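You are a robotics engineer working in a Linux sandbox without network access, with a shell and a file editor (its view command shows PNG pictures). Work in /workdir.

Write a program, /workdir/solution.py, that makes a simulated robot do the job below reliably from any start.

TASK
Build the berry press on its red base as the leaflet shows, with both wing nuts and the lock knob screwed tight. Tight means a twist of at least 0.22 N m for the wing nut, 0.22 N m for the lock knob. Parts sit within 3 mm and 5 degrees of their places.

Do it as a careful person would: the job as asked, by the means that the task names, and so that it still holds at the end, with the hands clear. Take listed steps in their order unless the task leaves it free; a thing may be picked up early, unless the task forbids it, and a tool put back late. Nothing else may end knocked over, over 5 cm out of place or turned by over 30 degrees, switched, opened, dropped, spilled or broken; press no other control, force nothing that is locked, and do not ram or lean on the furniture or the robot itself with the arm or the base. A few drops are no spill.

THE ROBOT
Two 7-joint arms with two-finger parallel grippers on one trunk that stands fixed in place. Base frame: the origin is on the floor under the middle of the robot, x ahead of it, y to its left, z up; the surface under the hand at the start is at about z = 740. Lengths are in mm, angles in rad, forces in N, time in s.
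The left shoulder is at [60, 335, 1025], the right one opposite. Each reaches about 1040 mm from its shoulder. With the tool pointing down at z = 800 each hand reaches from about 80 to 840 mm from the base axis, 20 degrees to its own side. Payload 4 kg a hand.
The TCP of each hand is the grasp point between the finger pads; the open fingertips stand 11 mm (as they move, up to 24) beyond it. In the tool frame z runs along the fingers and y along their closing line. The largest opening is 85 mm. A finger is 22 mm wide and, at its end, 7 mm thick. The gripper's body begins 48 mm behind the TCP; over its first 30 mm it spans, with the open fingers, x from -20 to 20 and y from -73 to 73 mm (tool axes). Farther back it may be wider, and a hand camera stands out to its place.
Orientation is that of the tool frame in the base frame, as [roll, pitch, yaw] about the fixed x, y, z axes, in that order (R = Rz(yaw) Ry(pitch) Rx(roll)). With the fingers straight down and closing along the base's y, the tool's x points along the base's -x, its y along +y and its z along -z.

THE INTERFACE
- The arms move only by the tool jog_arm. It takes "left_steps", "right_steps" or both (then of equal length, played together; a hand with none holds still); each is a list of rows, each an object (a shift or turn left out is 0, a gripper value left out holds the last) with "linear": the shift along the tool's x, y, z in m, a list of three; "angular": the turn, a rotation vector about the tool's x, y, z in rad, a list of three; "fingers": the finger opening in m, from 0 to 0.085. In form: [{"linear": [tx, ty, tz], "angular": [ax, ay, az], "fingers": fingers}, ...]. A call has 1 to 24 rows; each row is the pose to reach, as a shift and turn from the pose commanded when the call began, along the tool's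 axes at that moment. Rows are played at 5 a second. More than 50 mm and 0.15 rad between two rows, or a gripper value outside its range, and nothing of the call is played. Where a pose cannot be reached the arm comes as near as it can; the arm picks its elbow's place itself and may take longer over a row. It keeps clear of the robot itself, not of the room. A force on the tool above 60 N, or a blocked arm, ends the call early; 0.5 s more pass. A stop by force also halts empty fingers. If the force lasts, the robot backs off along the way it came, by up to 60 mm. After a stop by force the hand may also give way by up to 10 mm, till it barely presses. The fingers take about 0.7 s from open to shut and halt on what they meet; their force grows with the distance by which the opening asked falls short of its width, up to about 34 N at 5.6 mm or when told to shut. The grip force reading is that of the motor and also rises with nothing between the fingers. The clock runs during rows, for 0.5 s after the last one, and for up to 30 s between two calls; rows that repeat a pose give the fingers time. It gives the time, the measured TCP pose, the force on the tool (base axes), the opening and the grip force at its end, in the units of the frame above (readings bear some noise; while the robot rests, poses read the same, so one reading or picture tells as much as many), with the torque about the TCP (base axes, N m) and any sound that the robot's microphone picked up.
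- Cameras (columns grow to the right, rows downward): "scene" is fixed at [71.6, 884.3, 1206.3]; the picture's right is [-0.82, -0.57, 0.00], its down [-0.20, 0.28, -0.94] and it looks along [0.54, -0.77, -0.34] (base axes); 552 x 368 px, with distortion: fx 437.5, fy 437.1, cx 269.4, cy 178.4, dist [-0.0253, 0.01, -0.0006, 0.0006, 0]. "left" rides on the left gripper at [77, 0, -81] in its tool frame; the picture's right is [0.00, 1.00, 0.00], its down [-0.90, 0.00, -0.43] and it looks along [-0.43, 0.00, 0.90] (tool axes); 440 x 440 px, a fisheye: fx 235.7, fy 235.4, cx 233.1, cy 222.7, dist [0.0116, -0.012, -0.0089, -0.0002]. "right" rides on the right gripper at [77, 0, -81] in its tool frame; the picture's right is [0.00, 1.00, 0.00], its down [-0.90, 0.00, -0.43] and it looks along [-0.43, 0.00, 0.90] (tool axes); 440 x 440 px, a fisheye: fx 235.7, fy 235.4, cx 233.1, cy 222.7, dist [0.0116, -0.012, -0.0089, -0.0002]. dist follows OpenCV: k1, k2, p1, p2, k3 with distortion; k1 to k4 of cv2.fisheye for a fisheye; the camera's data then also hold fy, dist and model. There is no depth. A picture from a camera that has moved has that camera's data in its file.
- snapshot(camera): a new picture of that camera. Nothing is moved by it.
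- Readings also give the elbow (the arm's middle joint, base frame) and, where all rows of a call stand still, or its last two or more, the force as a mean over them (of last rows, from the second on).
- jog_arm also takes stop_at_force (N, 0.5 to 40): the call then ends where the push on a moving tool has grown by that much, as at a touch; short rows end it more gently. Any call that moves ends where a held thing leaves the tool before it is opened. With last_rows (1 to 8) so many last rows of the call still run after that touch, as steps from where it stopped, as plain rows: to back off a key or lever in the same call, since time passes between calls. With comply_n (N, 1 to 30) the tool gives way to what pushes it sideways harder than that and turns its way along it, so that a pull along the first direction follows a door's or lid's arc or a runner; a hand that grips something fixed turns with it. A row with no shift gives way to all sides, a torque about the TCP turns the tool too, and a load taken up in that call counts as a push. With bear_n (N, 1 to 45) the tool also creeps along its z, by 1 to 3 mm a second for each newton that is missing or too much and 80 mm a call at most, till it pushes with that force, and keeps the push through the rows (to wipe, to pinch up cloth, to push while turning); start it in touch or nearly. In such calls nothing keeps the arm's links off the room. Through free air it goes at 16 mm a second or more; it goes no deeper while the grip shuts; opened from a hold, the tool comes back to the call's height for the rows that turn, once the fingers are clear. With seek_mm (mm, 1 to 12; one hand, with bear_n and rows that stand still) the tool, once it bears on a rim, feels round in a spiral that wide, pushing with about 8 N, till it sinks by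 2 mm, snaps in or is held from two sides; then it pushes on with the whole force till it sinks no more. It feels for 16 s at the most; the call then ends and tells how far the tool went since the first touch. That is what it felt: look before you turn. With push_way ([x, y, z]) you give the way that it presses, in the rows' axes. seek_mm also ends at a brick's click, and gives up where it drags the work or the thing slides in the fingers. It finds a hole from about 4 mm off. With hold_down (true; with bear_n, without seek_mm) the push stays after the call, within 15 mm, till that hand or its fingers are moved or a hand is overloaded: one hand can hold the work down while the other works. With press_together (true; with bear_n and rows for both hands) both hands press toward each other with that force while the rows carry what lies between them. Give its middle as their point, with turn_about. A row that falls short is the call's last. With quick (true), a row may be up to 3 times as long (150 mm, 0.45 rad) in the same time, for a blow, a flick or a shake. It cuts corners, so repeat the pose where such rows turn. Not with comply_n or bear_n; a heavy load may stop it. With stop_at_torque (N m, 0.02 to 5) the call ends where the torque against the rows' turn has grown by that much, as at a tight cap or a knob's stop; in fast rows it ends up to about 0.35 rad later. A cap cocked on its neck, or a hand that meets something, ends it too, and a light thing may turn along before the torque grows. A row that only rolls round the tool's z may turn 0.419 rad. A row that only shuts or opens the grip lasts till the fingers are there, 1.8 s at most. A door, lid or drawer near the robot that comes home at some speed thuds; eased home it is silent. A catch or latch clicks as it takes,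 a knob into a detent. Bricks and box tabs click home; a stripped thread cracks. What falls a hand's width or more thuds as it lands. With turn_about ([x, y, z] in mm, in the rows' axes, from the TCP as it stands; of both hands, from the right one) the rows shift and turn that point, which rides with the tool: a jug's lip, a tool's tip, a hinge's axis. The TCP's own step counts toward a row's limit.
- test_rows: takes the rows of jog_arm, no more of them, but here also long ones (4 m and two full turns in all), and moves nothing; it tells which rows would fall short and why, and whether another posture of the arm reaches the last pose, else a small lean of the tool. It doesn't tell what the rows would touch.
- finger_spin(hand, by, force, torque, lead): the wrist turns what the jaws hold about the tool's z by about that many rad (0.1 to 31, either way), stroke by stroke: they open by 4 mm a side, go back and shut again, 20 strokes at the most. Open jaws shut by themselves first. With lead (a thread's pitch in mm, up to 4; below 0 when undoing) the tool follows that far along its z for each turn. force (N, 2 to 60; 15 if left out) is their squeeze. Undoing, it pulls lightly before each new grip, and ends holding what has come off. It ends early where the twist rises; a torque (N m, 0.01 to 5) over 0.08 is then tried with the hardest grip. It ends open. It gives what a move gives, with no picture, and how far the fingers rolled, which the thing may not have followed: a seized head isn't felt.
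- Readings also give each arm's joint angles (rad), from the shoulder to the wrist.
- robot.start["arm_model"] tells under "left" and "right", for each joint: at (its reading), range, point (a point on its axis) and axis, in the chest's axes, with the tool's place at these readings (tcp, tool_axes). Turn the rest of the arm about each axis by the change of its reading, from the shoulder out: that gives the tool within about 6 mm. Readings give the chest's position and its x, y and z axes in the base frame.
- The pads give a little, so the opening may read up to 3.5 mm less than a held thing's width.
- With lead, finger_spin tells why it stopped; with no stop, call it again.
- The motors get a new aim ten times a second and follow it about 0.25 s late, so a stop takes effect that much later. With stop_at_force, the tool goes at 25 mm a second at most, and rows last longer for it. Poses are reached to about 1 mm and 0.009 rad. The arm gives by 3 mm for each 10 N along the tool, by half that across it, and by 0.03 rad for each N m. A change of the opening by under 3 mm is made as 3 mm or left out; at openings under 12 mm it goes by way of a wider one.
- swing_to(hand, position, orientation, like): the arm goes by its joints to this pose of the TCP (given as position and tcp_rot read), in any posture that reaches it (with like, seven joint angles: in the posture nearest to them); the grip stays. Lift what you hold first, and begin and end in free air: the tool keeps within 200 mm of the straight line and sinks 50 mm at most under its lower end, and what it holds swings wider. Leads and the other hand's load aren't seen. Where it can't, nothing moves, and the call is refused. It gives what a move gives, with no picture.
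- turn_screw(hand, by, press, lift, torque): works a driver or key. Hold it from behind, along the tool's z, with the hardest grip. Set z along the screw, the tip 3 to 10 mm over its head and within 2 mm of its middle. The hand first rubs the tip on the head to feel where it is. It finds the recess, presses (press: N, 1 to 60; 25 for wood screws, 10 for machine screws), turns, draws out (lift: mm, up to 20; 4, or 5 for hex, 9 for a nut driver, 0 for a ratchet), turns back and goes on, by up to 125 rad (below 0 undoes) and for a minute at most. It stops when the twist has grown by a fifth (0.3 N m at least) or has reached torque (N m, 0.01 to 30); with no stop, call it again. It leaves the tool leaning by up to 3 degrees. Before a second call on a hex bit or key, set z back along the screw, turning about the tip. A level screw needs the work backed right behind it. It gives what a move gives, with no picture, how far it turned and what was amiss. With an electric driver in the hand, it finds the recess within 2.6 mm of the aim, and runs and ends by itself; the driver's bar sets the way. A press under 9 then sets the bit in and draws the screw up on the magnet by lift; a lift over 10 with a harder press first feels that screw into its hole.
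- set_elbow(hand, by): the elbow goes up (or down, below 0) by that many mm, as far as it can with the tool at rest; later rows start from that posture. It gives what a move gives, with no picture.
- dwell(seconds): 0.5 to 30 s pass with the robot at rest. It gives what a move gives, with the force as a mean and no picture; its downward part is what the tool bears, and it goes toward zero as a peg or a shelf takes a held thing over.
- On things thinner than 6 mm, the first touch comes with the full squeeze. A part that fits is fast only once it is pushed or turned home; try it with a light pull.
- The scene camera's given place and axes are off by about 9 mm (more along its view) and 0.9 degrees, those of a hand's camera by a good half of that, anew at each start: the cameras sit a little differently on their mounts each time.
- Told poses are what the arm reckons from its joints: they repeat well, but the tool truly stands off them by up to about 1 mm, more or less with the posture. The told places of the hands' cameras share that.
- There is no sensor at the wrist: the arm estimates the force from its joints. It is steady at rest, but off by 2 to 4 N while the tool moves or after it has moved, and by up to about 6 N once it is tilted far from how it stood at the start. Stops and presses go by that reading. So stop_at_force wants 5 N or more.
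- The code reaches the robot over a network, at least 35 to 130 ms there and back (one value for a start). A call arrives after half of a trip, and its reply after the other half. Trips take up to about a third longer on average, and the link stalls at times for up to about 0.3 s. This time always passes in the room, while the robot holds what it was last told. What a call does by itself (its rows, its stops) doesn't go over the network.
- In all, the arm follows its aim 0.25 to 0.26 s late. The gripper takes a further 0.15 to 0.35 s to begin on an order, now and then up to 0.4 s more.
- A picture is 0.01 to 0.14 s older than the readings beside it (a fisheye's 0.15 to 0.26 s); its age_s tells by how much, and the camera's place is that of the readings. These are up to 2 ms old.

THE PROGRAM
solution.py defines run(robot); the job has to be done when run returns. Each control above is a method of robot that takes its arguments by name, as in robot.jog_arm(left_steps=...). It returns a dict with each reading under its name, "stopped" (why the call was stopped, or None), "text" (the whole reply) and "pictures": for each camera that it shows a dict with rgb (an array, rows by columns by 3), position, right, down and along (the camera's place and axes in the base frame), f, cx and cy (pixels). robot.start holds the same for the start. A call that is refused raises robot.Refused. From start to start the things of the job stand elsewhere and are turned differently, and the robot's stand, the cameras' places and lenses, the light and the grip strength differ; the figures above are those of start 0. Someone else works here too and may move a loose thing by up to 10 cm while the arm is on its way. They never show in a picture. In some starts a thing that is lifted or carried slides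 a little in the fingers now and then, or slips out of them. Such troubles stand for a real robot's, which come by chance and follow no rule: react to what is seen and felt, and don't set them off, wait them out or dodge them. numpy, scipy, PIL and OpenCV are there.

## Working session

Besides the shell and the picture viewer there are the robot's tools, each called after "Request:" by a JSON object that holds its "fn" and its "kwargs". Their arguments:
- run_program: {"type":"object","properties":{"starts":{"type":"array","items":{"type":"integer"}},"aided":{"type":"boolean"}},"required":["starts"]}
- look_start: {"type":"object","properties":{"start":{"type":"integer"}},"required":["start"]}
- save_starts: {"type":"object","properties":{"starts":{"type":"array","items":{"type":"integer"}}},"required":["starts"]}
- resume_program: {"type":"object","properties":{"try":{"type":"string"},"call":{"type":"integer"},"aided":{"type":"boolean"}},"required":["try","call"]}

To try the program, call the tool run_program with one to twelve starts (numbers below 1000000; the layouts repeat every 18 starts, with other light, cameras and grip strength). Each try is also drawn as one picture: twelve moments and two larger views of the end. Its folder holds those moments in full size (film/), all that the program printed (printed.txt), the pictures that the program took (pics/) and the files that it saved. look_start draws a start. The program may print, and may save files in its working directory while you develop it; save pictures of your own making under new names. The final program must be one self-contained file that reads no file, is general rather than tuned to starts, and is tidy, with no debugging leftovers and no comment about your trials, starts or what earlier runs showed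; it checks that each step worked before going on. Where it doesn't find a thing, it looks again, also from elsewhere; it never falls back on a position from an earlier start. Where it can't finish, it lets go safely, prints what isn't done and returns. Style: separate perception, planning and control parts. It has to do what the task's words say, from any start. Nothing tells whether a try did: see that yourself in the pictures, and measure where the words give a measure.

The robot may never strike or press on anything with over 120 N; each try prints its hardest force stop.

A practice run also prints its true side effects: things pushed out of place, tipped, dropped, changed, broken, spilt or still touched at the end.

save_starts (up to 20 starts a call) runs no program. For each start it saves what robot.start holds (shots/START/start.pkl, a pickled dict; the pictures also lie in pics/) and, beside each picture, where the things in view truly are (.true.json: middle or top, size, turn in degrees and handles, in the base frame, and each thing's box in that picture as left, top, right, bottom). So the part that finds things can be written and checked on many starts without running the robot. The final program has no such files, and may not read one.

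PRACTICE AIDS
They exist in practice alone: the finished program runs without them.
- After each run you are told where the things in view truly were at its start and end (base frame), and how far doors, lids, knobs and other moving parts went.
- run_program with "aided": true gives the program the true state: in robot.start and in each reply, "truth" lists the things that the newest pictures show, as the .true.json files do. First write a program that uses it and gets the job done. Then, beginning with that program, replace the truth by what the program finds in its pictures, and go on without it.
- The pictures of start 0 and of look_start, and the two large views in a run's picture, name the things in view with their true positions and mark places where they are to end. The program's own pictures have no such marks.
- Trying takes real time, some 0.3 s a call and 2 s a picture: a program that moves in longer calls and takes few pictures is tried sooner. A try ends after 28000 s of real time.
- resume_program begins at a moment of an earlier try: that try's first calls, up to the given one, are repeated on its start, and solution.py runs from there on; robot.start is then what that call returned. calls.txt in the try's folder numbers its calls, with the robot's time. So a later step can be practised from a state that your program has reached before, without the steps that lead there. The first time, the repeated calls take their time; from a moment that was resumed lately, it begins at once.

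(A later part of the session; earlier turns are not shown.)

```bash
cd /workdir; cat src/d_planning.py
```

```text
# ======================================================================================
# Planning: arm postures, grasps, free room, and routes
# ======================================================================================

SIDES = ('left', 'right')
UPPER_ARM, FOREARM, WRIST_TO_TCP, LONGEST_REACH = 420.8, 314.4, 309.5, 723.0
SWIVELS = np.array([0.0, 0.45, -0.45, 0.9, -0.9])
STEP, TURN, ROLL = 43.0, 0.128, 0.39
STAND_OFF, LIFT, HOVER = 75.0, 60.0, 14.0
TRAVEL_HEIGHTS = (0, 110, 190, 260, 320, 380)


def skew(v):
    return np.cross(np.eye(3), v)


def zyz_angles(R):
    """Both sets of angles that give R as turns about z, y and z."""
    first = np.stack([np.arctan2(R[..., 1, 2], R[..., 0, 2]), np.arccos(np.clip(R[..., 2, 2], -1, 1)),
                      np.arctan2(R[..., 2, 1], -R[..., 2, 0])], -1)
    return first, first * [1, -1, 1] + np.where(first > 0, -np.pi, np.pi) * [1, 0, 1]


class Chain:
    """An arm's kinematics."""

    def __init__(self, start, side):
        model = start['arm_model'][side]
        chest = pose(start['chest position'], np.array(start['chest axes'], float).T)
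        self.told, (self.low, self.high) = np.array(model['at']), np.array(model['range']).T
        self.points, self.axes = carry(chest, model['point']), unit(model['axis']) @ chest[:3, :3].T
        self.tool = chest @ aimed(model['tcp'], model['tool_axes'][2], np.array(model['tool_axes'][0]))
        tool, points, axes = (part[0] for part in self.forward(np.zeros((1, 7))))
        self.shoulder, self.upright_tool = points[1], tool[:3, :3]
        self.signs = np.sign([axis @ (Y if k % 2 else Z) for k, axis in enumerate(axes)])

    def forward(self, postures):
        """Tool poses, and points on the joints' axes with those axes."""
        turn = postures - self.told
        T = np.tile(np.eye(4), (len(postures), 1, 1))
        points, axes = np.zeros((2, len(postures), 7, 3))
        for k, (point, axis) in enumerate(zip(self.points, self.axes)):
            points[:, k], axes[:, k] = T[:, :3, :3] @ point + T[:, :3, 3], T[:, :3, :3] @ axis
            K, angle = skew(axis), turn[:, k, None, None]
            T[:, :3, :3] = T[:, :3, :3] @ (np.eye(3) + np.sin(angle) * K + (1 - np.cos(angle)) * (K @ K))
            T[:, :3, 3] = points[:, k] - T[:, :3, :3] @ point
        return T @ self.tool, points, axes

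    def stretch(self, tools):
        return norm(backed(tools, WRIST_TO_TCP)[..., :3, 3] - self.shoulder)

    def postures(self, tools):
        """For each tool pose, a posture per elbow swivel and wrist side, and its strain (inf: out of reach)."""
        line = (backed(tools, WRIST_TO_TCP)[:, :3, 3] - self.shoulder)[:, None]
        far, u = norm(line), unit(line)
        bend = np.arccos(np.clip((far ** 2 - UPPER_ARM ** 2 - FOREARM ** 2) / (2 * UPPER_ARM * FOREARM), -1, 1))
        lift = np.arctan2(FOREARM * np.sin(bend), UPPER_ARM + FOREARM * np.cos(bend))[..., None]
        up = unit(Z - u * u[..., 2:])
        out = up * np.cos(SWIVELS)[:, None] + np.cross(u, up) * np.sin(SWIVELS)[:, None]
        across = np.cross(out, u)

        def frame(angle):
            return np.stack([u * np.sin(angle) - out * np.cos(angle), across, u * np.cos(angle) + out * np.sin(angle)], -1)

        one, other = zyz_angles(frame(lift))
        shoulder = np.where(abs(one[..., 2:]) < abs(other[..., 2:]), one, other)
        arm = np.concatenate([shoulder, np.broadcast_to(bend[..., None], shoulder.shape[:2] + (1,))], -1)
        wrists = zyz_angles(frame(lift - bend[..., None]).swapaxes(-1, -2) @ (tools[:, None, :3, :3] @ self.upright_tool.T))
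        q = np.concatenate([np.concatenate([arm, wrist], -1) for wrist in wrists], 1) * self.signs
        room = np.minimum(q - self.low, self.high - q)
        strain = (ramp(room, 0.5, 0.1) ** 2).sum(-1) * 0.6 + ramp(far, 670, LONGEST_REACH) ** 2 + np.tile(SWIVELS, 2) ** 2
        return q, np.where((room.min(-1) > 0.1) & (far < LONGEST_REACH), strain + 0.15 * abs(q[..., 4]), np.inf)

    def slack(self, postures):
        """How far the joints stay from their limits."""
        return np.minimum(postures - self.low, self.high - postures).min()

    def elbows(self, postures):
        pan, lean = (postures * self.signs).T[:2]
        return self.shoulder + UPPER_ARM * np.column_stack([np.sin(lean) * np.cos(pan), np.sin(lean) * np.sin(pan), np.cos(lean)])

    def nearer(self, posture, tool, share=1.0):
        """The posture after one least step toward a tool pose, and how far off it was before."""
        T, points, axes = (part[0] for part in self.forward(posture[None]))
        error = np.r_[(tool - T)[:3, 3] / 1000, turn_between(T, tool)]
        J = np.hstack([np.cross(axes, T[:3, 3] - points) / 1000, axes]).T
        return posture + share * J.T @ np.linalg.solve(J @ J.T + 1e-5 * np.eye(6), error), norm(error)

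    def arc(self, vias, start, goal):
        """Postures and tool poses from start to goal when all joints turn evenly from via to via."""
        spent = np.r_[0, np.cumsum(abs(np.diff(vias, axis=0)).max(1) + 1e-6)]
        share = np.linspace(0, 1, int(spent[-1] / 0.06) + 3)
        postures = np.column_stack([np.interp(share * spent[-1], spent, joint) for joint in np.transpose(vias)])
        tools = self.forward(postures)[0]
        tools = shifted(tools, np.outer(1 - share, (start - tools[0])[:3, 3]) + np.outer(share, (goal - tools[-1])[:3, 3]))
        return postures, np.concatenate([[start], tools[1:-1], [goal]])

    def track(self, posture, tools):
        """The postures that the arm takes as it follows tool poses, or None where it would fall short."""
        path = [posture]
        for tool in self.forward(posture[None])[0] @ inverse(tools[0]) @ tools[1:]:
            for share in (0.5, 1, 1):
                posture, error = self.nearer(posture, tool, share)
            if error > 0.01 or self.slack(posture) < 0.04 or posture[3] < 0.25 or abs(posture - path[-1]).max() > 0.6:
                return None
            path.append(posture)

    def arm_balls(self, postures):
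        """Middles of balls that hold the upper arm and the forearm."""
        _, points, _ = self.forward(postures)
        shoulder, elbow, wrist = points[:, 1:2], points[:, 3:4], points[:, 5:6]
        share = np.linspace(0, 1, 6)[:, None]
        return np.concatenate([shoulder + (elbow - shoulder) * share[2:], elbow + (wrist - elbow) * share[1:]], 1)


ARM_RADIUS = 56.0


@functools.lru_cache(maxsize=None)
def gripper_balls(width):
    """Balls (middle, radius) that fill the hand, in the tool frame."""
    y, tip = width / 2, fingertip(width)
    groups = [(lattice([-11, -5.5, 0, 5.5, 11], [y, y + 7], [tip]), 0), (lattice([-11, 11], [y, y + 7], tip - np.arange(4, 25, 4)), 0),
              (lattice([-7.5, -2.5, 2.5, 7.5], [y + 3.5], tip - np.arange(3.5, 36, 6)), 3.5),
              (lattice([-3, 3], [y + 8.5], tip - np.arange(11, 42, 7)), 5)]
    for a, b, half in finger_links(width):
        groups.append(([[x, *spot] for x in (7 - half, half - 7) for spot in np.linspace(a, b, 4)], 8))
    groups += [(np.array(points) * [1, -1, 1], radius) for points, radius in groups]
    groups += [(lattice([0], [-9, 9], [-63]), 15), (lattice([0], [-20, 20], [-80]), 24),
               (lattice([0], [0], np.arange(-112, -250, -26)), 44), (lattice([0], [0], [-275, -310]), 52),
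               (lattice([-40], [0], [-95, -112]), 22), ([[82, 0, -97]], 24), ([[62, 0, -110], [45, 0, -120]], 15),
               (lattice([56], [-25, 0, 25], [-155]), 26)]
    return np.vstack([np.column_stack([points, np.full(len(points), radius)]) for points, radius in groups])


class Grasps:
    """Tool poses in a thing's frame, with the width that is held, the opening round it and a cost."""

    def __init__(self, poses, widths, openings, costs):
        self.poses, self.widths, self.openings, self.costs = map(np.array, (poses, widths, openings, costs))

    def drawn_back(self, by):
        return Grasps(backed(self.poses, by), self.widths, self.openings, self.costs + 0.6 * by)

    def only(self, rows):
        return Grasps(self.poses[rows], self.widths[rows], self.openings[rows], self.costs[rows])


def pinches(kind, spots, closing, ahead, width, tilts, depths, plays=(12,), wanted_area=120, cost=0.0):
    """Grasps that close along an axis on spots of a thing; tilts (degrees) turn the fingers about that axis,
    depths say how far the tips pass the spot, plays how much wider the fingers come."""
    tip = fingertip(width)
    pad = lattice(np.arange(-9.75, 10, 1.5), [width / 2 - 0.9], tip - np.arange(1.25, 30, 1.5))
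    rows = []
    for spot, tilt, depth in itertools.product(spots, np.radians(tilts), depths):
        z = Rotation.from_rotvec(closing * tilt).apply(ahead)
        for side in (1, -1):
            G = aimed(spot + z * (depth - tip), z, np.cross(side * closing, z))
            area = min((kind.shape.gap(carry(G, pad * [1, s, 1]), 0, 1) < 0).sum() * 2.25 for s in (1, -1))
            for play in plays if area > 0.4 * wanted_area else ():
                balls = gripper_balls(width + play)
                points = np.vstack([carry(backed(G, back), balls[:, :3]) for back in (0, 12)])
                if kind.shape.gap(points, np.tile(balls[:, 3], 2), 2).min() > 1.5:
                    rows.append((G, width, width + play, cost + 3 * ramp(area, wanted_area, 0) ** 2 * 2 + ramp(play, 14, 0)))
    return rows


def in_sight(points, width):
    """Which points, given in the tool frame, the hand's camera sees."""
    return (unit(points - CAMERA[:3, 3]) @ CAMERA[:3, 2] > 0.66) & ~gripper_shape(width).hides(points, CAMERA[:3, 3])


@functools.lru_cache(maxsize=None)
def grasps_of(kind):
    """The grasps on a kind of thing, leaving out those that its symmetry repeats."""
    def upright(rows, tilt_cost):
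        return [(G, width, opening, cost + tilt_cost * np.arccos(np.clip(-G[2, 2], -1, 1))) for G, width, opening, cost in rows]

    few, many = [0, -12, 12, -24, 24, -36, 36], [0, 12, 24, 36, 48, 60, 75, 90]
    if kind is STAVE:
        rows = (pinches(kind, [Z * 55], Y, -Z, 36, range(0, 40, 10), (6, 9, 14), (7, 14))
                + pinches(kind, [Z * 46], X, -Z, 12, range(0, 90, 10), (8, 14), (10,), 240)
                + pinches(kind, [Z * 0, Z * 25], X, -Z, 12, (60, 90), (8,), (10,), 240))
        for tilt in (20, 30, 38, 45, 52, 60, 70, 80, 90):
            corner = 11 * heading(np.radians(tilt))
            spots = [X * (corner[0] - 4.2) + Z * (corner[1] + lowest) for lowest in (46, 42, 37, 31, 24, 10, -11)]
            rows += pinches(kind, spots, Y, -Z, 36, [tilt], [0], (7, 14))
        foot = lattice([-6, 6], [-18, 18], [-50, -65, -80])
        rows = [(G, width, opening, cost + 1.5 * (1 - in_sight(carry(inverse(G), foot), width).mean())
                 + 2 * ramp(norm((G @ CAMERA)[:2, 3]), 70, 20)) for G, width, opening, cost in rows]
    elif kind is HOOP:
        rows = upright(pinches(kind, [X * 62.8 + Z * 21], X, -Z, 19, few, (6, 8), (12,), 12), 1)
    elif kind is SLEEVE:
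        rows = upright(pinches(kind, [X * 44.2 + Z * 121], X, -Z, 4.6, few + [-50, 50, -65, 65], (5, 8), (12,), 30), 1)
    elif kind is PLUNGER:
        rows = upright(pinches(kind, [Z * 116], X, -Z, 31, many, (6, 12), (8, 16), 90), 1)
    elif kind is CROSSBAR:
        rows = upright(pinches(kind, [Z * 78], X, -Z, 10, many[:5], (4, 6.5), (16,), 110)
                       + pinches(kind, [Z * 78], Y, -Z, 10, many[:5], (4, 6.5), (16,), 110, cost=0.6)
                       + pinches(kind, [Z * 52], X, -Z, 14, many[3:], (4, 9), (18,), 100, cost=0.8), 1)
    elif kind is NUT:
        rows = upright(pinches(kind, [Z * 20.5], X, -Z, 43.6, (0, 12, 24, 156, 168, 180), (7, 10), (10,), 4), 1)
        for lean in (0, 8, -8, 16, -16, 25, -25, 35):
            spot = Y * (8.5 - 11 * abs(np.sin(np.radians(lean)))) + Z * (20.5 - 5 * np.sign(lean))
            rows += pinches(kind, [spot], X, -Z, 43.6, [90 - lean], [0], (10,), 4, cost=abs(lean) / 5)
    elif kind is HANDLE:
        rolls = [Rotation.from_rotvec(X * roll).apply([Y, -Z]) for roll in (-0.8, 0.8)]
        rows = upright(pinches(kind, [Z * 9.25], Y, -Z, 23, many[:5], (2, 5, 7), (14,), 200)
                       + pinches(kind, [Z * 9.25], Z, -Y, 18.5, many[:3], (5, 8), (14,), 200), 1)
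        rows += [row for y, z in rolls for row in pinches(kind, [X * 27 + Z * 9.25], y, z, 7.6, (0, 20), (3, 5), (8,), 40, cost=2)]
    else:
        rows = upright(pinches(kind, [Z * 19], X, -Z, 30, many + [110, 135, 160, 180], (4, 7), (14,), 50), 1)
    return Grasps(*zip(*rows))


def turns_of(kind):
    """The turns of a thing in itself that leave it as good for a grasp or a seat."""
    return np.array([pose(turn=Z * k * np.pi / 12) for k in range(24)] if kind.round else kind.twins)


class Seat:
    """Where a part goes: `on` what, how high over that thing's origin, how far above this it first
    meets the press (`entry`) and is clear of it all round, and where the hand may let go (the first is best)."""

    def __init__(self, on, height, entry, releases, clear=None):
        self.on, self.height, self.entry, self.releases = on, height, entry, releases
        self.clear = clear or entry + HOVER

    def places(self, seats, costs):
        """The poses in which to let go over these seats, their costs, and the rise from there to the hover."""
        places = np.concatenate([shifted(seats, Z * release) for release in self.releases])
        return places, np.concatenate([costs + k for k in range(len(self.releases))]), self.clear - self.releases[0]


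SEATS = {STAVE: Seat(BASE, 97.5, 23, (13, 15.5), 128), HOOP: Seat(BASE, 136, 19, (7, 10)), SLEEVE: Seat(BASE, 40, 119, (5, 9)),
         PLUNGER: Seat(BASE, 40, 125, (1,)), CROSSBAR: Seat(BASE, 174, 28, (1,)), NUT: Seat(BASE, 213.75, 4.25, (0.5,)),
         HANDLE: Seat(CROSSBAR, 70, 29, (1,)), KNOB: Seat(CROSSBAR, 95.5, 3.5, (0.5,))}
PARTS = list(SEATS)


def seats_of(kind, carrier):
    if kind is STAVE:
        spots = [pose(turn=Z * k * np.pi / 4) @ pose(X * SLOT_RADIUS) for k in range(8)]
    elif kind is NUT:
        spots = [pose(X * x, Z * k * np.pi / 8) for x in (POST_X, -POST_X) for k in range(8)]
    else:
        spots = [np.eye(4)]
    return shifted(carrier.pose @ np.array(spots), Z * SEATS[kind].height)


class Ways:
    """A table of ways to have a hand at a thing; each column is an array."""

    def __init__(self, **columns):
        self.__dict__.update(columns)

    def __len__(self):
        return len(self.cost)

    def __bool__(self):
        return np.size(self.cost) > 0

    def __getitem__(self, rows):
        return Ways(**{name: column[rows] for name, column in self.__dict__.items()})

    def cheapest_first(self):
        return self[np.argsort(self.cost)[:np.isfinite(self.cost).sum()]]


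class Room:
    """What is known of the room: the table, the things on it, the walls round it, and the arms."""

    def __init__(self, table, arms):
        self.table, self.arms, self.things = table, arms, []
< truncated lines 278-390 >
...     return slide
        return None

    def spots(self, kind, near, lift=0):
        """Free places on the table, with their costs, where a thing can be set down for a new grasp."""
        grid = carry(self.table.pose, lattice(np.arange(-300, 200, 25), np.arange(-500, 501, 25), [0]))
        free = np.min([thing.gap(grid + Z * z, 0.0, 250) for thing in self.things for z in (4, 45)], axis=0)
        edge = carry(inverse(self.table.pose), grid)[:, 0] + TABLE_HALF[0]
        extent = max(norm(kind.corners[:, :2]).max(), 0.7 * kind.radius)
        shoulder = min((arm.chain.shoulder for arm in self.arms), key=lambda shoulder: norm(shoulder - near))
        far = norm((grid - shoulder)[:, :2])
        costs = 2 * ramp(free - extent, 100, 15) + 2 * ramp(far, 540, 740) + 2 * ramp(far, 420, 300) \
            + ramp(edge - extent, 70, 20) + norm(grid - near) / 500
        costs[(free < extent + 15) | (edge < extent + 20)] = np.inf
        places, prices = [], []
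        for _ in range(6):
            spot, cost = grid[costs.argmin()], costs.min()
            costs[norm(grid - spot) < 110] = np.inf
            for rest, yaw in itertools.product(kind.rests, np.arange(1 if kind.round else 12) * np.pi / 6):
                places.append(pose(spot + Z * lift, Z * yaw) @ rest)
                prices.append(cost + 6 * (rest[2, 2] < 0.99))
        return np.array(places), np.array(prices)

    def best_pick(self, thing, places, costs, rise):
        """The best way to take a thing so that it can be put at one of the places, or None."""
        kind, slide, best = thing.kind, self.way_out(thing), None
        for shallower in (0, 2, 4) if slide is not None else ():
            if best and best.cost < min(costs) + 3 + shallower:
                break
            grasps = grasps_of(kind).drawn_back(shallower)
            picks = self.ways(kind, thing.pose[None], [norm(slide) / 20], grasps, LIFT, self.arms, [thing], slide)
            order = list(dict.fromkeys(picks.grasp))
            for batch in (order[first:first + 16] for first in range(0, len(order), 16)):
                some = picks[np.isin(picks.grasp, batch)]
                if best and best.cost < some.cost[0] + min(costs) + 1:
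                    break
                arms = [arm for arm in self.arms if arm in some.arm]
                puts = self.ways(kind, places, costs, grasps.only(batch), rise, arms, [thing], margin=2.5)
                match = (some.grasp[:, None] == np.array(batch)[puts.grasp]) & (some.arm[:, None] == puts.arm)
                some.cost = some.cost + np.where(match, puts.cost, np.inf).min(1, initial=np.inf)
                some = some.cheapest_first()
                if some and (not best or some.cost[0] < best.cost):
                    best = some[0]
                    best.thing, best.slide = thing, slide
        return best

    def awkward(self, kind, T, others):
        """How hard a thing at this pose is to get at: far off, hemmed in, or near the table's edge."""
        skin, middle = carry(T, kind.skin[::4]), carry(T, kind.middle)
        far = min(norm((middle - arm.chain.shoulder)[:2]) for arm in self.arms)
        edge = (TABLE_HALF - abs(carry(inverse(self.table.pose), skin)[:, :2])).min()
        hemmed = sum(ramp(other.gap(skin, 0.0, 90).mean(), 90, 0) * min(other.kind.high[2] / 100, 1) for other in others)
        return 4 * ramp(far, 600, 900) + 3 * hemmed + 2 * ramp(edge, 70, 10)

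    def best_shove(self, thing):
        """The best way to push a thing along the table with the fingertips to where it is easier to take, or None."""
        kind, others, best = thing.kind, self.without(thing), None
        skin = carry(thing.pose, kind.skin) + 3 * Z
        runs, sunk, shoves = np.arange(10, 121, 10), min(self.gap(skin[None], 0.0, [thing])[0], 0), []
        for way in circle(1, 0, 16):
            free = np.cumprod(self.gap(skin + runs[:, None, None] * way, 0.0, [thing]) > sunk - 1.5).sum()
            if free > 2:
                shoves.append(min(((self.awkward(kind, shifted(thing.pose, run * way), others), run, tuple(way)) for run in runs[2:free])))
        now = self.awkward(kind, thing.pose, others)
        for then, run, way in sorted(shoves):
            if then > now + 0.3 or best and best.cost < 3 * then + 1:
                break
            ways = self.free(self.behind(thing, np.array(way)), LIFT, self.arms, [thing], np.array(way) * (run + 10))
            if ways and (not best or ways.cost[0] + 3 * then < best.cost):
                best = ways[0]
                best.cost, best.thing, best.slide = best.cost + 3 * then, thing, np.array(way) * (run + 10)
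        return best

    def behind(self, thing, way):
        """Ways to put the fingertips on the table just behind a thing that is to be pushed."""
        skin, side = carry(thing.pose, thing.kind.skin) - thing.middle, np.cross(Z, way)
        broad = np.ptp(skin @ side)
        opening, rows = 40 if broad > 80 else 14 if broad > 35 else 0, []
        tools = np.array([aimed(Z * 0, out * np.sin(tilt) - Z * np.cos(tilt), out * flip) for out in circle(1, 0, 12)
                          for tilt in (0.01, 0.35, 0.6, 0.85) for flip in (1, -1)])
        balls = gripper_balls(opening)
        tools = backed(tools, fingertip(opening))
        tools = shifted(tools, Z * (TABLE_Z + 2.5 - (carry(tools, balls[:, :3])[..., 2] - balls[:, 3]).min(1))[:, None])
        for offset in (0, 0.3 * broad, -0.3 * broad):
            rear = (skin @ way)[abs(skin @ side - offset) < 10].min(initial=0)
            left = np.ones(len(tools), bool)
            for gap in (13, 19, 26, 34):
                there = shifted(tools, thing.middle * [1, 1, 0] + side * offset + way * (rear - gap))
                points = np.concatenate([carry(backed(there, back), balls[:, :3]) for back in (0, 15)], 1)
                clear = thing.gap(points.reshape(-1, 3), np.tile(balls[:, 3], 2 * len(tools)), 5).reshape(len(tools), -1).min(1) > 3
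                rows += [(T, abs(offset) / 40 + gap / 30 + abs(T[:3, 1] @ way) + 1 + T[2, 2]) for T in there[clear & left]]
                left &= ~clear
        return Ways(tool=np.reshape([T for T, _ in rows], (-1, 4, 4)), cost=np.array([cost for _, cost in rows]),
                    width=np.full(len(rows), opening), opening=np.full(len(rows), opening))

    def best_twist(self, thing, centre, depth, opening, rolls, sweep):
        """The most upright way to have the fingers round a nut or knob so that the hand can go through a sweep.
        The tool's axis passes through the centre, and the tips reach so deep beyond it."""
        rows = [(aimed(centre, out * np.sin(tilt) - Z * np.cos(tilt), out) @ pose(Z * (depth - fingertip(opening)), Z * roll), 8 * tilt)
                for out in circle(1, 0, 16) for tilt in np.radians([0, 4, 8, 12, 16, 20, 24, 28]) for roll in rolls]
        tools, costs = map(np.array, zip(*rows))
        ways = self.free(Ways(tool=tools, cost=costs, width=np.full(len(rows), opening), opening=np.full(len(rows), opening)),
                         10, self.arms, [thing])
        ways.cost = ways.cost + 0.5 * ways.posture[:, 6] ** 2
        ways = ways.cheapest_first()
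        for way in (ways[k] for k in range(min(len(ways), 400))):
            path = stepped(sweep(way.tool), STEP, 2 * TURN)
            if way.arm.chain.stretch(path).max() < LONGEST_REACH - 8 and self.hand_gap(path, opening, [thing]).min() > 2:
                postures = way.arm.chain.track(way.posture, np.array([way.tool, *path]))
                if postures is not None and way.arm.chain.slack(postures) > 0.25:
                    return way
        return None

    def lack(self, arm, tools, height):
        """How far hand and load are short of a height over the table."""
        low = carry(tools, np.vstack([gripper_balls(85)[::7, :3], arm.load_points]))[..., 2].min(1)
        return np.maximum(TABLE_Z + height - low, 0)

    def hoisted(self, arm, tools, height):
        """The poses raised to a height, and drawn in where that is out of reach."""
        tools = shifted(tools, Z * self.lack(arm, tools, height)[:, None])
        wrist = backed(tools, WRIST_TO_TCP)[:, :3, 3] - arm.chain.shoulder
        over = norm(wrist[:, :2]) - np.sqrt(np.maximum(LONGEST_REACH ** 2 - wrist[:, 2] ** 2, 0))
        return shifted(tools, -unit(wrist * [1, 1, 0]) * np.maximum(over, 0)[:, None])

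    def vias(self, arm, posture, height, fold):
        """Postures from the arm's own to another, between them raised to a height by shoulder and elbow."""
        vias = np.linspace(arm.posture, posture, 4)
        for _ in range(2):
            tools = arm.chain.forward(vias)[0]
            angle = self.lack(arm, tools, height) / norm((tools[:, :3, 3] - arm.chain.shoulder)[:, :2])
            vias = vias + np.outer(angle, [0, -1 - fold, 0, fold, 0, 0, 0])
        return np.vstack([arm.posture, np.clip(vias, arm.chain.low + 0.1, arm.chain.high - 0.1), posture])

    def risk(self, arm, path, width):
        """A price, in rows, for how near hand and load come to anything on a path."""
        tools = stepped([arm.pose, *path], STEP / 2, TURN / 2)
        tools = np.concatenate([[arm.pose], tools])
        gaps, beyond = self.hand_gap(tools, width, cap=30), 0
        if arm.load:
            load = carry(tools, arm.load_points)
            gaps = np.minimum(gaps, self.gap(load, 0.0, cap=30))
            beyond = (abs(carry(inverse(self.table.pose), load.mean(1))[:, :2]) > TABLE_HALF - 30).any(1).sum()
        needed = [min(gaps[end], 4) - 1.5 + 6 * ramp(norm((tools - tools[end])[:, :3, 3]), 30, 130) for end in (0, -1)]
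        if (gaps < np.minimum(*needed)).any():
            return np.inf
        return 6 * (ramp(gaps, 30, 0) ** 2).sum() + beyond

    def arm_is_free(self, arm, postures, tools):
        gaps = self.arm_gap(arm, postures, tools)
        return gaps.min() > min(gaps[0] - 8, 0)

    def follows(self, arm, posture, tools):
        """The postures of the arm along a path, or None where it would fall short or strike something."""
        postures = arm.chain.track(posture, np.array(tools))
        return postures if postures is not None and self.arm_is_free(arm, postures, np.array(tools)) else None

    def route(self, arm, goal, posture, onward, width):
        """A free way to the goal from which the arm can follow the onward poses; None if there is none.
        It is a path to jog or, where that ends in a poor posture, stops (pose, posture) to swing through."""
        chain, onward = arm.chain, stepped([goal, *onward], STEP, TURN) if len(onward) else []
        options, strains = (part[0] for part in chain.postures(goal[None]))
        posture = options[(norm(options - posture) + np.where(np.isfinite(strains), 0, 1)).argmin()]
        for _ in range(4):
            posture = chain.nearer(posture, goal, 0.7)[0]
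        arc = chain.arc([arm.posture, posture], arm.pose, goal)[1]
        lines = [[arm.pose, *self.hoisted(arm, arc, height), goal] for height in TRAVEL_HEIGHTS]
        path, drift = self.best_jog(arm, lines + [[arm.pose, goal]] * int(norm(turn_between(arm.pose, goal)) < 1), posture, onward, width)
        if drift < 170:
            return path, []
        swings = [self.vias(arm, posture, height, fold) for height in TRAVEL_HEIGHTS for fold in (0, 0.7)]
        arcs = [chain.arc(vias, arm.pose, goal) for vias in swings]
        other, drift = self.best_jog(arm, [tools for _, tools in arcs], posture, onward, width)
        if drift < 170:
            return other, []
        if self.follows(arm, posture, [goal, *onward]) is not None:
            prices = [len(tools) + self.risk(arm, tools, width) if self.arm_is_free(arm, postures, tools) else np.inf
                      for postures, tools in arcs]
            if np.isfinite(min(prices)):
                vias = swings[np.argmin(prices)]
                vias = vias[1:-1][(norm(np.diff(vias, axis=0)) > 0.05)[:-1]]
                return [], [*zip(chain.forward(vias)[0], vias), (goal, posture)]
        return next(((path, []) for path in (path, other) if path is not None), None)

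    def best_jog(self, arm, lines, posture, onward, width):
        """The cheapest of the lines that the arm can follow, and how far its elbow ends from where the posture has it."""
        paths = [stepped(line, STEP, TURN) for line in lines]
        prices = [len(path) + self.risk(arm, path, width) for path in paths]
        for k in np.argsort(prices)[:min(np.isfinite(prices).sum(), 3)]:
            postures = self.follows(arm, arm.posture, [arm.pose, *paths[k], *onward])
            if postures is not None:
                there, wanted = arm.chain.elbows(np.array([postures[len(paths[k])], posture]))
                cramped = arm.chain.slack(postures[len(paths[k]):]) < min(arm.chain.slack(posture) - 0.1, 0.15)
                return paths[k], norm(there - wanted) * (len(paths[k]) > 5) + 200 * cramped
        return None, np.inf

    def vantage(self, arms, eyes, aims, costs, width=85):
        """The best way to bring a hand's camera to one of the eyes, looking along its aim; or None."""
        rolls = [heading(k * np.pi / 4 + 0.01) for k in range(8)]
        tools = np.array([aimed(eye, aim, roll) for eye, aim in zip(eyes, aims) for roll in rolls]) @ inverse(CAMERA)
        best = None
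        for arm in arms:
            posture, strain = self.reachable(arm, tools)
            effort = 0.25 * abs(posture - arm.posture)[:, 4:].max(1) + arm.parked
            ways = Ways(tool=tools, posture=posture, eye=np.repeat(eyes, len(rolls), 0), arm=np.full(len(tools), arm),
                        cost=np.repeat(costs, len(rolls)) + strain + effort).cheapest_first()[:60]
            if len(ways):
                ways = ways[self.hand_gap(ways.tool, width, cap=20) > 15]
            if len(ways) and (best is None or ways.cost[0] < best.cost):
                best = ways[0]
        return best

    def overhead(self, arms, eye):
        """A way to look down from the eye, or a little outward if that is out of reach."""
        out = unit((eye - min((arm.chain.shoulder for arm in arms), key=lambda shoulder: norm(shoulder - eye))) * [1, 1, 0])
        slants = np.array([-0.1, 0.05, 0.2, 0.35, 0.5])
        return self.vantage(arms, [eye] * len(slants), out * slants[:, None] - Z, 4 * abs(slants))

    def viewpoint(self, arms, target, distance, used, skip=(), width=85):
        """A way to look at a target from a side that differs from the eyes used so far."""
        sides = np.vstack([circle(np.sin(slant), np.cos(slant), 8, slant) for slant in (0.25, 0.6, 0.95)])
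        eyes = target + distance * sides
        spots = target + circle(12, 3, 6)
        hidden = [np.mean([thing.hides(spots, eye) for thing in self.without(*skip)], axis=1).max() for eye in eyes]
        known = sum(6 * ramp(norm(sides - unit(eye - target)), 0.8, 0.3) for eye in used)
        return self.vantage(arms, eyes, -sides, 8 * np.array(hidden) + known, width)
```

```bash
cd /workdir; sed -n 272,395p src/d_planning.py
```

```text
class Room:
    """What is known of the room: the table, the things on it, the walls round it, and the arms."""

    def __init__(self, table, arms):
        self.table, self.arms, self.things = table, arms, []
        self.floor, self.failures = TABLE_Z, []
        self.homes = {arm: self.parking(arm.chain) for arm in arms}

    def parking(self, chain):
        """A pose and posture in which an arm waits, as far out to its side as the walls allow."""
        for ahead, out in ((130, 210), (190, 150), (230, 70), (240, 0)):
            home = aimed(chain.shoulder + [ahead, out * np.sign(chain.shoulder[1]), 70], -Z, X)
            if self.hand_gap(home[None], 85, cap=60)[0] > 50:
                break
        return home, chain.postures(home[None])[0][0, 0]

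    def without(self, *things):
        return [thing for thing in self.things if thing not in things]

    def gap(self, points, radii, skip=(), cap=8.0):
        """Free room round each of several sets of balls (the last two axes of `points` are one set).
        The table's height is known so well that the room over it counts double."""
        flat = points.reshape(-1, 3)
        radii = np.broadcast_to(radii, points.shape[:-1]).ravel()
        x, y, _ = carry(inverse(self.table.pose), flat).T
        beside = np.maximum(abs(x) - TABLE_HALF[0], abs(y) - TABLE_HALF[1])
        walls = np.minimum(TABLE_HALF[0] - x, np.minimum(TABLE_HALF[1] + y, TABLE_HALF[1] + 200 - y))
        gaps = np.minimum(np.minimum(np.maximum(2 * (flat[:, 2] - self.floor) - radii, beside), walls) - radii, cap)
        for thing in self.without(*skip):
            gaps = np.minimum(gaps, thing.gap(flat, radii, cap))
        return gaps.reshape(points.shape[:-1]).min(-1)

    def hand_gap(self, tools, widths, skip=(), cap=8.0):
        gaps, widths = np.zeros(len(tools)), np.broadcast_to(widths, len(tools))
        for width in np.unique(widths):
            balls, rows = gripper_balls(width), np.nonzero(widths == width)[0]
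            for part in np.array_split(rows, len(rows) // 400 + 1):
                gaps[part] = self.gap(carry(tools[part], balls[:, :3]), balls[:, 3], skip, cap)
        return gaps

    def arm_gap(self, arm, postures, tools, parked=False):
        """Free room round an arm's links, and between the arm with its hand and the rest of the robot,
        the other arm being where it is, or else parked."""
        other = self.arms[1 - self.arms.index(arm)]
        tool, posture = self.homes[other] if parked else (other.pose, other.posture)
        hand = np.array([[0, 0, -z] for z in (20, 90, 160, 230)] + [[60, 0, -115]])
        mine = arm.chain.arm_balls(postures)
        theirs = np.vstack([other.chain.arm_balls(posture[None])[0], carry(tool, hand),
                            np.linspace(arm.chain.shoulder, other.chain.shoulder, 8)[1:] - Z * 150])
        apart = norm(np.concatenate([mine, carry(tools, hand)], 1)[:, :, None] - theirs).min((1, 2))
        return np.minimum(self.gap(mine, ARM_RADIUS, cap=60), apart - 2 * ARM_RADIUS - 15)

    def reachable(self, arm, tools, detours=()):
        """The easiest posture at each tool pose from which the arm can also go to its detours, and its strain."""
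        postures, strains, choice = np.zeros((len(tools), 7)), np.full(len(tools), np.inf), np.zeros(len(tools), int)
        rows = np.nonzero(np.max([arm.chain.stretch(T) for T in (tools, *detours)], axis=0) < LONGEST_REACH)[0]
        if len(rows):
            q, strain = arm.chain.postures(tools[rows])
            for T in detours:
                there, more = arm.chain.postures(T[rows])
                strain = np.where(abs(there - q).max(-1) < 1.2, np.maximum(strain, more), np.inf)
            fine = np.nonzero(np.isfinite(strain))
            wall = carry(inverse(self.table.pose), arm.chain.elbows(q[fine]))[:, 1] + TABLE_HALF[1]
            strain[fine] += np.where(wall > ARM_RADIUS + 25, ramp(wall, 170, 80), np.inf)
            best = strain.argmin(1)
            postures[rows], strains[rows] = q[np.arange(len(q)), best], strain.min(1)
            choice[rows] = best
        for T in (tools, *detours[:1]):
            rows = np.nonzero(np.isfinite(strains))[0]
            if len(rows):
                there = arm.chain.postures(T[rows])[0][np.arange(len(rows)), choice[rows]]
                gap = self.arm_gap(arm, there, T[rows], parked=True)
                strains[rows] += np.where(gap > 20, ramp(gap, 60, 20), np.inf)
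        for failure in self.failures:
            strains += 3 * ramp(norm(tools[:, :3, 3] - failure[:3, 3]), 40, 15) * ramp(norm(norm((tools - failure)[:, :3, :3])), 0.7, 0.2)
        return postures, strains

    def ways(self, kind, places, costs, grasps, *demands, **more):
        """All free ways to hold a thing at some places, cheapest first."""
        turns = turns_of(kind)
        place, turn, grasp = np.indices((len(places), len(turns), len(grasps.poses))).reshape(3, -1)
        body = (places[:, None] @ turns)[place, turn]
        tool = body @ grasps.poses[grasp]
        low = carry(tool, [[0, 0, -112], [82, 0, -97]])[..., 2] - [44, 24]
        cost = grasps.costs[grasp] / 2 + np.array(costs)[place] + np.arccos(np.clip(-tool[:, 2, 2], -1, 1)) ** 2
        ways = Ways(place=place, grasp=grasp, body=body, tool=tool, cost=cost,
                    width=grasps.widths[grasp], opening=grasps.openings[grasp])
        return self.free(ways[(tool[:, 2, 2] < 0.1) & (low.min(1) > TABLE_Z)], *demands, **more)

    def free(self, ways, rise, arms, skip=(), slide=np.zeros(3), margin=1.0):
        """Those ways that an arm reaches and in which the hand touches nothing, be it open and drawing back,
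        or shut, sliding and rising; cheapest first."""
        found = []
        for arm in arms:
            posture, strain = self.reachable(arm, ways.tool, [backed(ways.tool, STAND_OFF), shifted(ways.tool, slide + rise * Z)])
            found.append(dict(ways.__dict__, arm=np.full(len(ways), arm), posture=posture,
                              cost=ways.cost + strain + 0.3 * arm.parked))
        ways = Ways(**{name: np.concatenate([part[name] for part in found]) for name in found[0]}).cheapest_first()
        moves = [(0, Z * 0), (None, Z * 0), (25, Z * 0), (50, Z * 0), (STAND_OFF, Z * 0), (None, slide + Z * 18), (None, slide + Z * 40)]
        moves += [(None, slide * share) for share in (0.5, 1) if slide.any()]
        for back, shift in moves:
            if len(ways):
                tools = shifted(backed(ways.tool, back or 0), shift)
                gap = self.hand_gap(tools, ways.width if back is None else ways.opening, skip)
                ways.cost = ways.cost + np.where(gap > (2.5 if back else margin), 0.7 * ramp(gap, 6, 1) ** 2, np.inf)
                ways = ways.cheapest_first()
        return ways

    def way_out(self, thing):
        """The shortest level slide (often none) after which a thing can be lifted, or None."""
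        skin = carry(thing.pose, thing.kind.skin)
        sunk = min(self.gap(skin[None] + Z * 3, 0.0, [thing])[0], 0)
        slides = [heading(angle) * far for far in (20, 40, 65, 95, 130) for angle in np.arange(16) * np.pi / 8]
        for slide in [np.zeros(3)] + slides:
            shifts = np.vstack([np.linspace(0, 1, 7)[1:, None] * slide + Z * 3, slide + Z * np.array([[8], [14], [22], [32], [45], [60]])])
            gaps = self.gap(skin + shifts[:, None], 0.0, [thing])
            if gaps.min() > max(sunk, -2) - 1.5 and (not slide.any() or gaps[6:].min() > 3):
                return slide
        return None

    def spots(self, kind, near, lift=0):
        """Free places on the table, with their costs, where a thing can be set down for a new grasp."""
        grid = carry(self.table.pose, lattice(np.arange(-300, 200, 25), np.arange(-500, 501, 25), [0]))
```

```bash
cd /workdir; cat src/e_control.py
```

```text
# ======================================================================================
# Control: the arms, their travel through the room, and looking around
# ======================================================================================

class Mishap(Exception):
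    """A step went wrong; it can be tried again."""


class Load:
    """A thing in a hand: its pose in the tool frame, the width that is held and the opening that frees it."""

    def __init__(self, kind, held, width, opening):
        self.kind, self.held, self.width, self.opening = kind, held, width, opening

    @property
    def grasp(self):
        return Grasps([inverse(self.held)], [self.width], [self.opening], [0.0])


class Arm:
    """One arm: its readings, its camera, and what it holds. Moves start from the measured pose."""

    def __init__(self, robot, side):
        self.robot, self.side, self.chain = robot, side, Chain(robot.start, side)
        self.mount, self.gain = CAMERA, np.ones(3)
        self.load, self.parked = None, False
        self.read(robot.start)

    def read(self, reply):
        def reading(name):
            return np.array(reply[f'{self.side}_{name}'], float)

        self.pose = pose(reading('position'), Rotation.from_euler('xyz', reading('tcp_rot')).as_matrix())
        self.posture, self.width = reading('joint angles'), float(reading('gripper_width'))
        self.force, self.moment = reading('contact_force'), reading('moment')
        self.stopped = reply.get('stopped')

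    @property
    def load_points(self):
        if not self.load:
            return np.zeros((0, 3))
        skin = self.load.kind.skin
        return carry(self.load.held, skin[::len(skin) // 200 + 1])

    @property
    def carried(self):
        return Thing(self.load.kind, self.pose @ self.load.held)

    @property
    def holds(self):
        return bool(self.load) and self.width > 0.4 * self.load.width

    def jog(self, moves, fingers=None, **options):
        """One call of rows, given as poses in the tool frame; tells whether it ran to its end."""
        rows = [{'linear': (T[:3, 3] / 1000).tolist(), 'angular': turn_between(np.eye(4), T).tolist()} for T in moves]
        for row in rows if fingers is not None else ():
            row['fingers'] = float(min(fingers, 85)) / 1000
        try:
            self.read(self.robot.jog_arm(**{f'{self.side}_steps': rows}, **options))
        except self.robot.Refused as refusal:
            raise Mishap(f'the move was refused ({refusal})') from None
        return not self.stopped

    def play(self, path, fingers=None, **options):
        """Jog through the poses; tells whether the hand got to the last one."""
        for part in np.array_split(path, (len(path) + 23) // 24) if len(path) else ():
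            if not self.jog(inverse(self.pose) @ part, fingers, **options):
                return False
            if norm((self.pose - part[-1])[:3, 3]) > 6.5:
                return False
        return True

    def go(self, goal, step=STEP, **options):
        return self.play(stepped([self.pose, goal], step, TURN), **options)

    def roll(self, angle, step=ROLL, **options):
        """Turn the hand about its fingers' axis."""
        angles = np.linspace(0, angle, int(abs(angle) / step) + 2)[1:]
        return self.jog([pose(turn=Z * a) for a in angles], **options)

    def grip(self, width):
        for _ in range(3):
            before = self.width
            self.jog([np.eye(4)] * 2, width)
            if abs(self.width - width) < 2 or abs(self.width - before) < 1:
                break

    def seek(self, radius):
        """Press the load down and feel round for the hole that it belongs in."""
        self.jog([np.eye(4)] * 3, bear_n=8, seek_mm=radius, push_way=(-Z @ self.pose[:3, :3]).tolist())

    def swing(self, goal, posture):
        R = goal[:3, :3]
        angles = [np.arctan2(R[2, 1], R[2, 2]), np.arctan2(-R[2, 0], np.hypot(R[0, 0], R[1, 0])), np.arctan2(R[1, 0], R[0, 0])]
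        try:
            self.read(self.robot.swing_to(hand=self.side, position=goal[:3, 3].tolist(), orientation=[float(a) for a in angles],
                                          like=posture.tolist()))
        except self.robot.Refused as refusal:
            raise Mishap(f'the arm cannot swing there ({refusal})') from None
        return not self.stopped

    def rest(self, seconds=0.5):
        self.read(self.robot.dwell(seconds=seconds))

    def picture(self):
        self.rest()
        return self.robot.snapshot(camera=self.side)['pictures'][self.side]

    def view_of(self, picture, tool, width):
        view = View(picture, camera_pose(picture, tool, self.mount), [(round(width), tool)])
        view.gain = self.gain
        return view

    def look(self):
        return self.view_of(self.picture(), self.pose, self.width)


class Crew:
    """Both arms; one works while the other is parked."""

    def __init__(self, robot):
        self.arms = [Arm(robot, side) for side in SIDES]
        self.room = Room(guess_table(robot.start['pictures'].values()), self.arms)

    def travel(self, arm, goal, posture, onward=(), fingers=None):
        for other in self.arms:
            if other is not arm:
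                self.park(other)
        arm.parked = False
        self.follow(arm, goal, posture, onward, fingers)

    def follow(self, arm, goal, posture, onward=(), fingers=None):
        route = self.room.route(arm, goal, posture, onward, round(max(arm.width, fingers or 0)))
        if route is None or not (arm.play(route[0], fingers) and all(arm.swing(*stop) for stop in route[1])):
            if not arm.load or route is None or arm.holds:
                self.room.failures.append(onward[0] if len(onward) else goal)
            raise Mishap('no free route' if route is None else f'halted on the way ({arm.stopped})')
        if fingers is not None and abs(arm.width - fingers) > 2:
            arm.grip(fingers)

    def park(self, arm):
        if not arm.parked:
            self.follow(arm, *self.room.homes[arm])
            arm.parked = True


class Lookout:
    """Takes the hands' cameras where they are needed and keeps the room's things up to date."""

    STATIONS = [(-190, 450), (60, 450), (60, 225), (-190, 225), (-190, 0), (60, 0),
                (60, -225), (-190, -225), (-190, -430), (60, -430)]

    def __init__(self, crew):
        self.crew, self.room, self.arms = crew, crew.room, crew.arms
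        self.fixed = []

    @property
    def missing(self):
        present = [thing.kind for thing in self.room.things] + [arm.load.kind for arm in self.arms if arm.load]
        return {kind: count - present.count(kind) for kind, count in STOCK.items() if count > present.count(kind)}

    def visit(self, way):
        """Go to a vantage and take a picture there; nothing if that fails."""
        if way is None:
            return []
        try:
            self.crew.travel(way.arm, way.tool, way.posture, fingers=85)
        except Mishap:
            return []
        return [(way.arm, way.arm.picture(), way.arm.pose)]

    def tour(self, stations):
        """Pictures from over the stations; each arm takes those that are nearer to it."""
        eyes = carry(self.room.table.pose, stations)
        nearest = np.argmin([norm(eyes - arm.chain.shoulder) for arm in self.arms], axis=0)
        shots = []
        for k, arm in enumerate(self.arms):
            for eye in eyes[nearest == k]:
                shots += self.visit(self.room.overhead([arm], eye))
        return shots

    def views_of(self, shots):
        views = [arm.view_of(picture, tool, 85) for arm, picture, tool in shots]
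        for view in views:
            view.balance(self.room.table.pose)
        return views

    def first_survey(self):
        """Find the cameras' places on the hands, the table, and all that is on it."""
        room = self.room
        room.floor = TABLE_Z + 235
        shots = self.tour([(*station, 365) for station in self.STATIONS])
        for arm in self.arms[::-1]:
            middle = np.clip(carry(inverse(room.table.pose), arm.chain.shoulder + 450 * X)[:2], [-200, -300], [-100, 300])
            for shift in lattice([-50, 50], [0, -110, 110], [380]):
                if sum(shot[0] is arm for shot in shots) < 7:
                    shots += self.visit(room.overhead([arm], carry(room.table.pose, np.r_[middle, 0] + shift)))
            arm.mount = calibrate_mount([picture for owner, picture, _ in shots if owner is arm])
        room.floor = TABLE_Z
        room.table.fit(self.views_of(shots), [20, 20, 0.01, 1e-4, 1e-4, 0.05], widths=(8, 6, 4, 3, 2, 1))
        views = self.views_of(shots)
        for arm in self.arms:
            arm.gain = np.median([view.gain for view, shot in zip(views, shots) if shot[0] is arm], axis=0)
        room.things = [find_leaflet(views, room.table)]
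        self.search_table(views)
        self.search_hiders(set(self.missing) - {REST})
        for bar in [thing for thing in room.things if thing.kind is CROSSBAR and REST in self.missing]:
            room.things.append(Thing(REST, aimed(np.r_[bar.middle[:2], TABLE_Z], Z, bar.pose[:3, 0])))

    def search_table(self, views):
        self.search(views, self.room.table.pose @ pose([-70, 0, 0]), TABLE_HALF + [-45, 25], 3.0)

    def search(self, views, window, half, cell):
        """Check the loose things in a window against new views, then look there for what is missing."""
        room = self.room
        for thing in room.without(*self.fixed):
            if thing.kind in PARTS and (abs(carry(inverse(window), thing.middle)[:2]) < half).all():
                fresh = best_fit(thing.kind, thing.pose, views, room.without(thing))
                room.things = room.without(thing) + [fresh] * int(fresh.score > 0.42)
        room.things += find_things(views, window, half, cell, self.missing, room.table, room.things)
        for thing in room.without(*self.fixed):
            settle(thing, room.without(thing))

    def around(self, target, distance, count, skip=()):
        """Views of a spot from several sides."""
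        shots, eyes = [], []
        for _ in range(count):
            way = self.room.viewpoint(self.arms, target, distance, eyes, skip)
            eyes += [way.eye] if way else []
            shots += self.visit(way)
        return self.views_of(shots)

    def search_near(self, spot):
        spot = np.r_[spot[:2], TABLE_Z]
        views = self.around(spot, 320, 3)
        if views:
            self.search(views, pose(spot), np.array([150, 150]), 2.0)

    def search_everywhere(self, kind):
        """Look for a missing thing: all over the table, then closely round the things that may hide it."""
        self.search_table(self.views_of(self.tour([(x + 30, y - 20, 380) for x, y in self.STATIONS])))
        self.search_hiders({kind})

    def search_hiders(self, kinds):
        for kind in (BASE, RACK, HOOP, CROSSBAR, SLEEVE, PLUNGER):
            for hider in [thing for thing in self.room.without(*self.fixed) if thing.kind is kind and kinds & set(self.missing)]:
                self.search_near(hider.middle)
```

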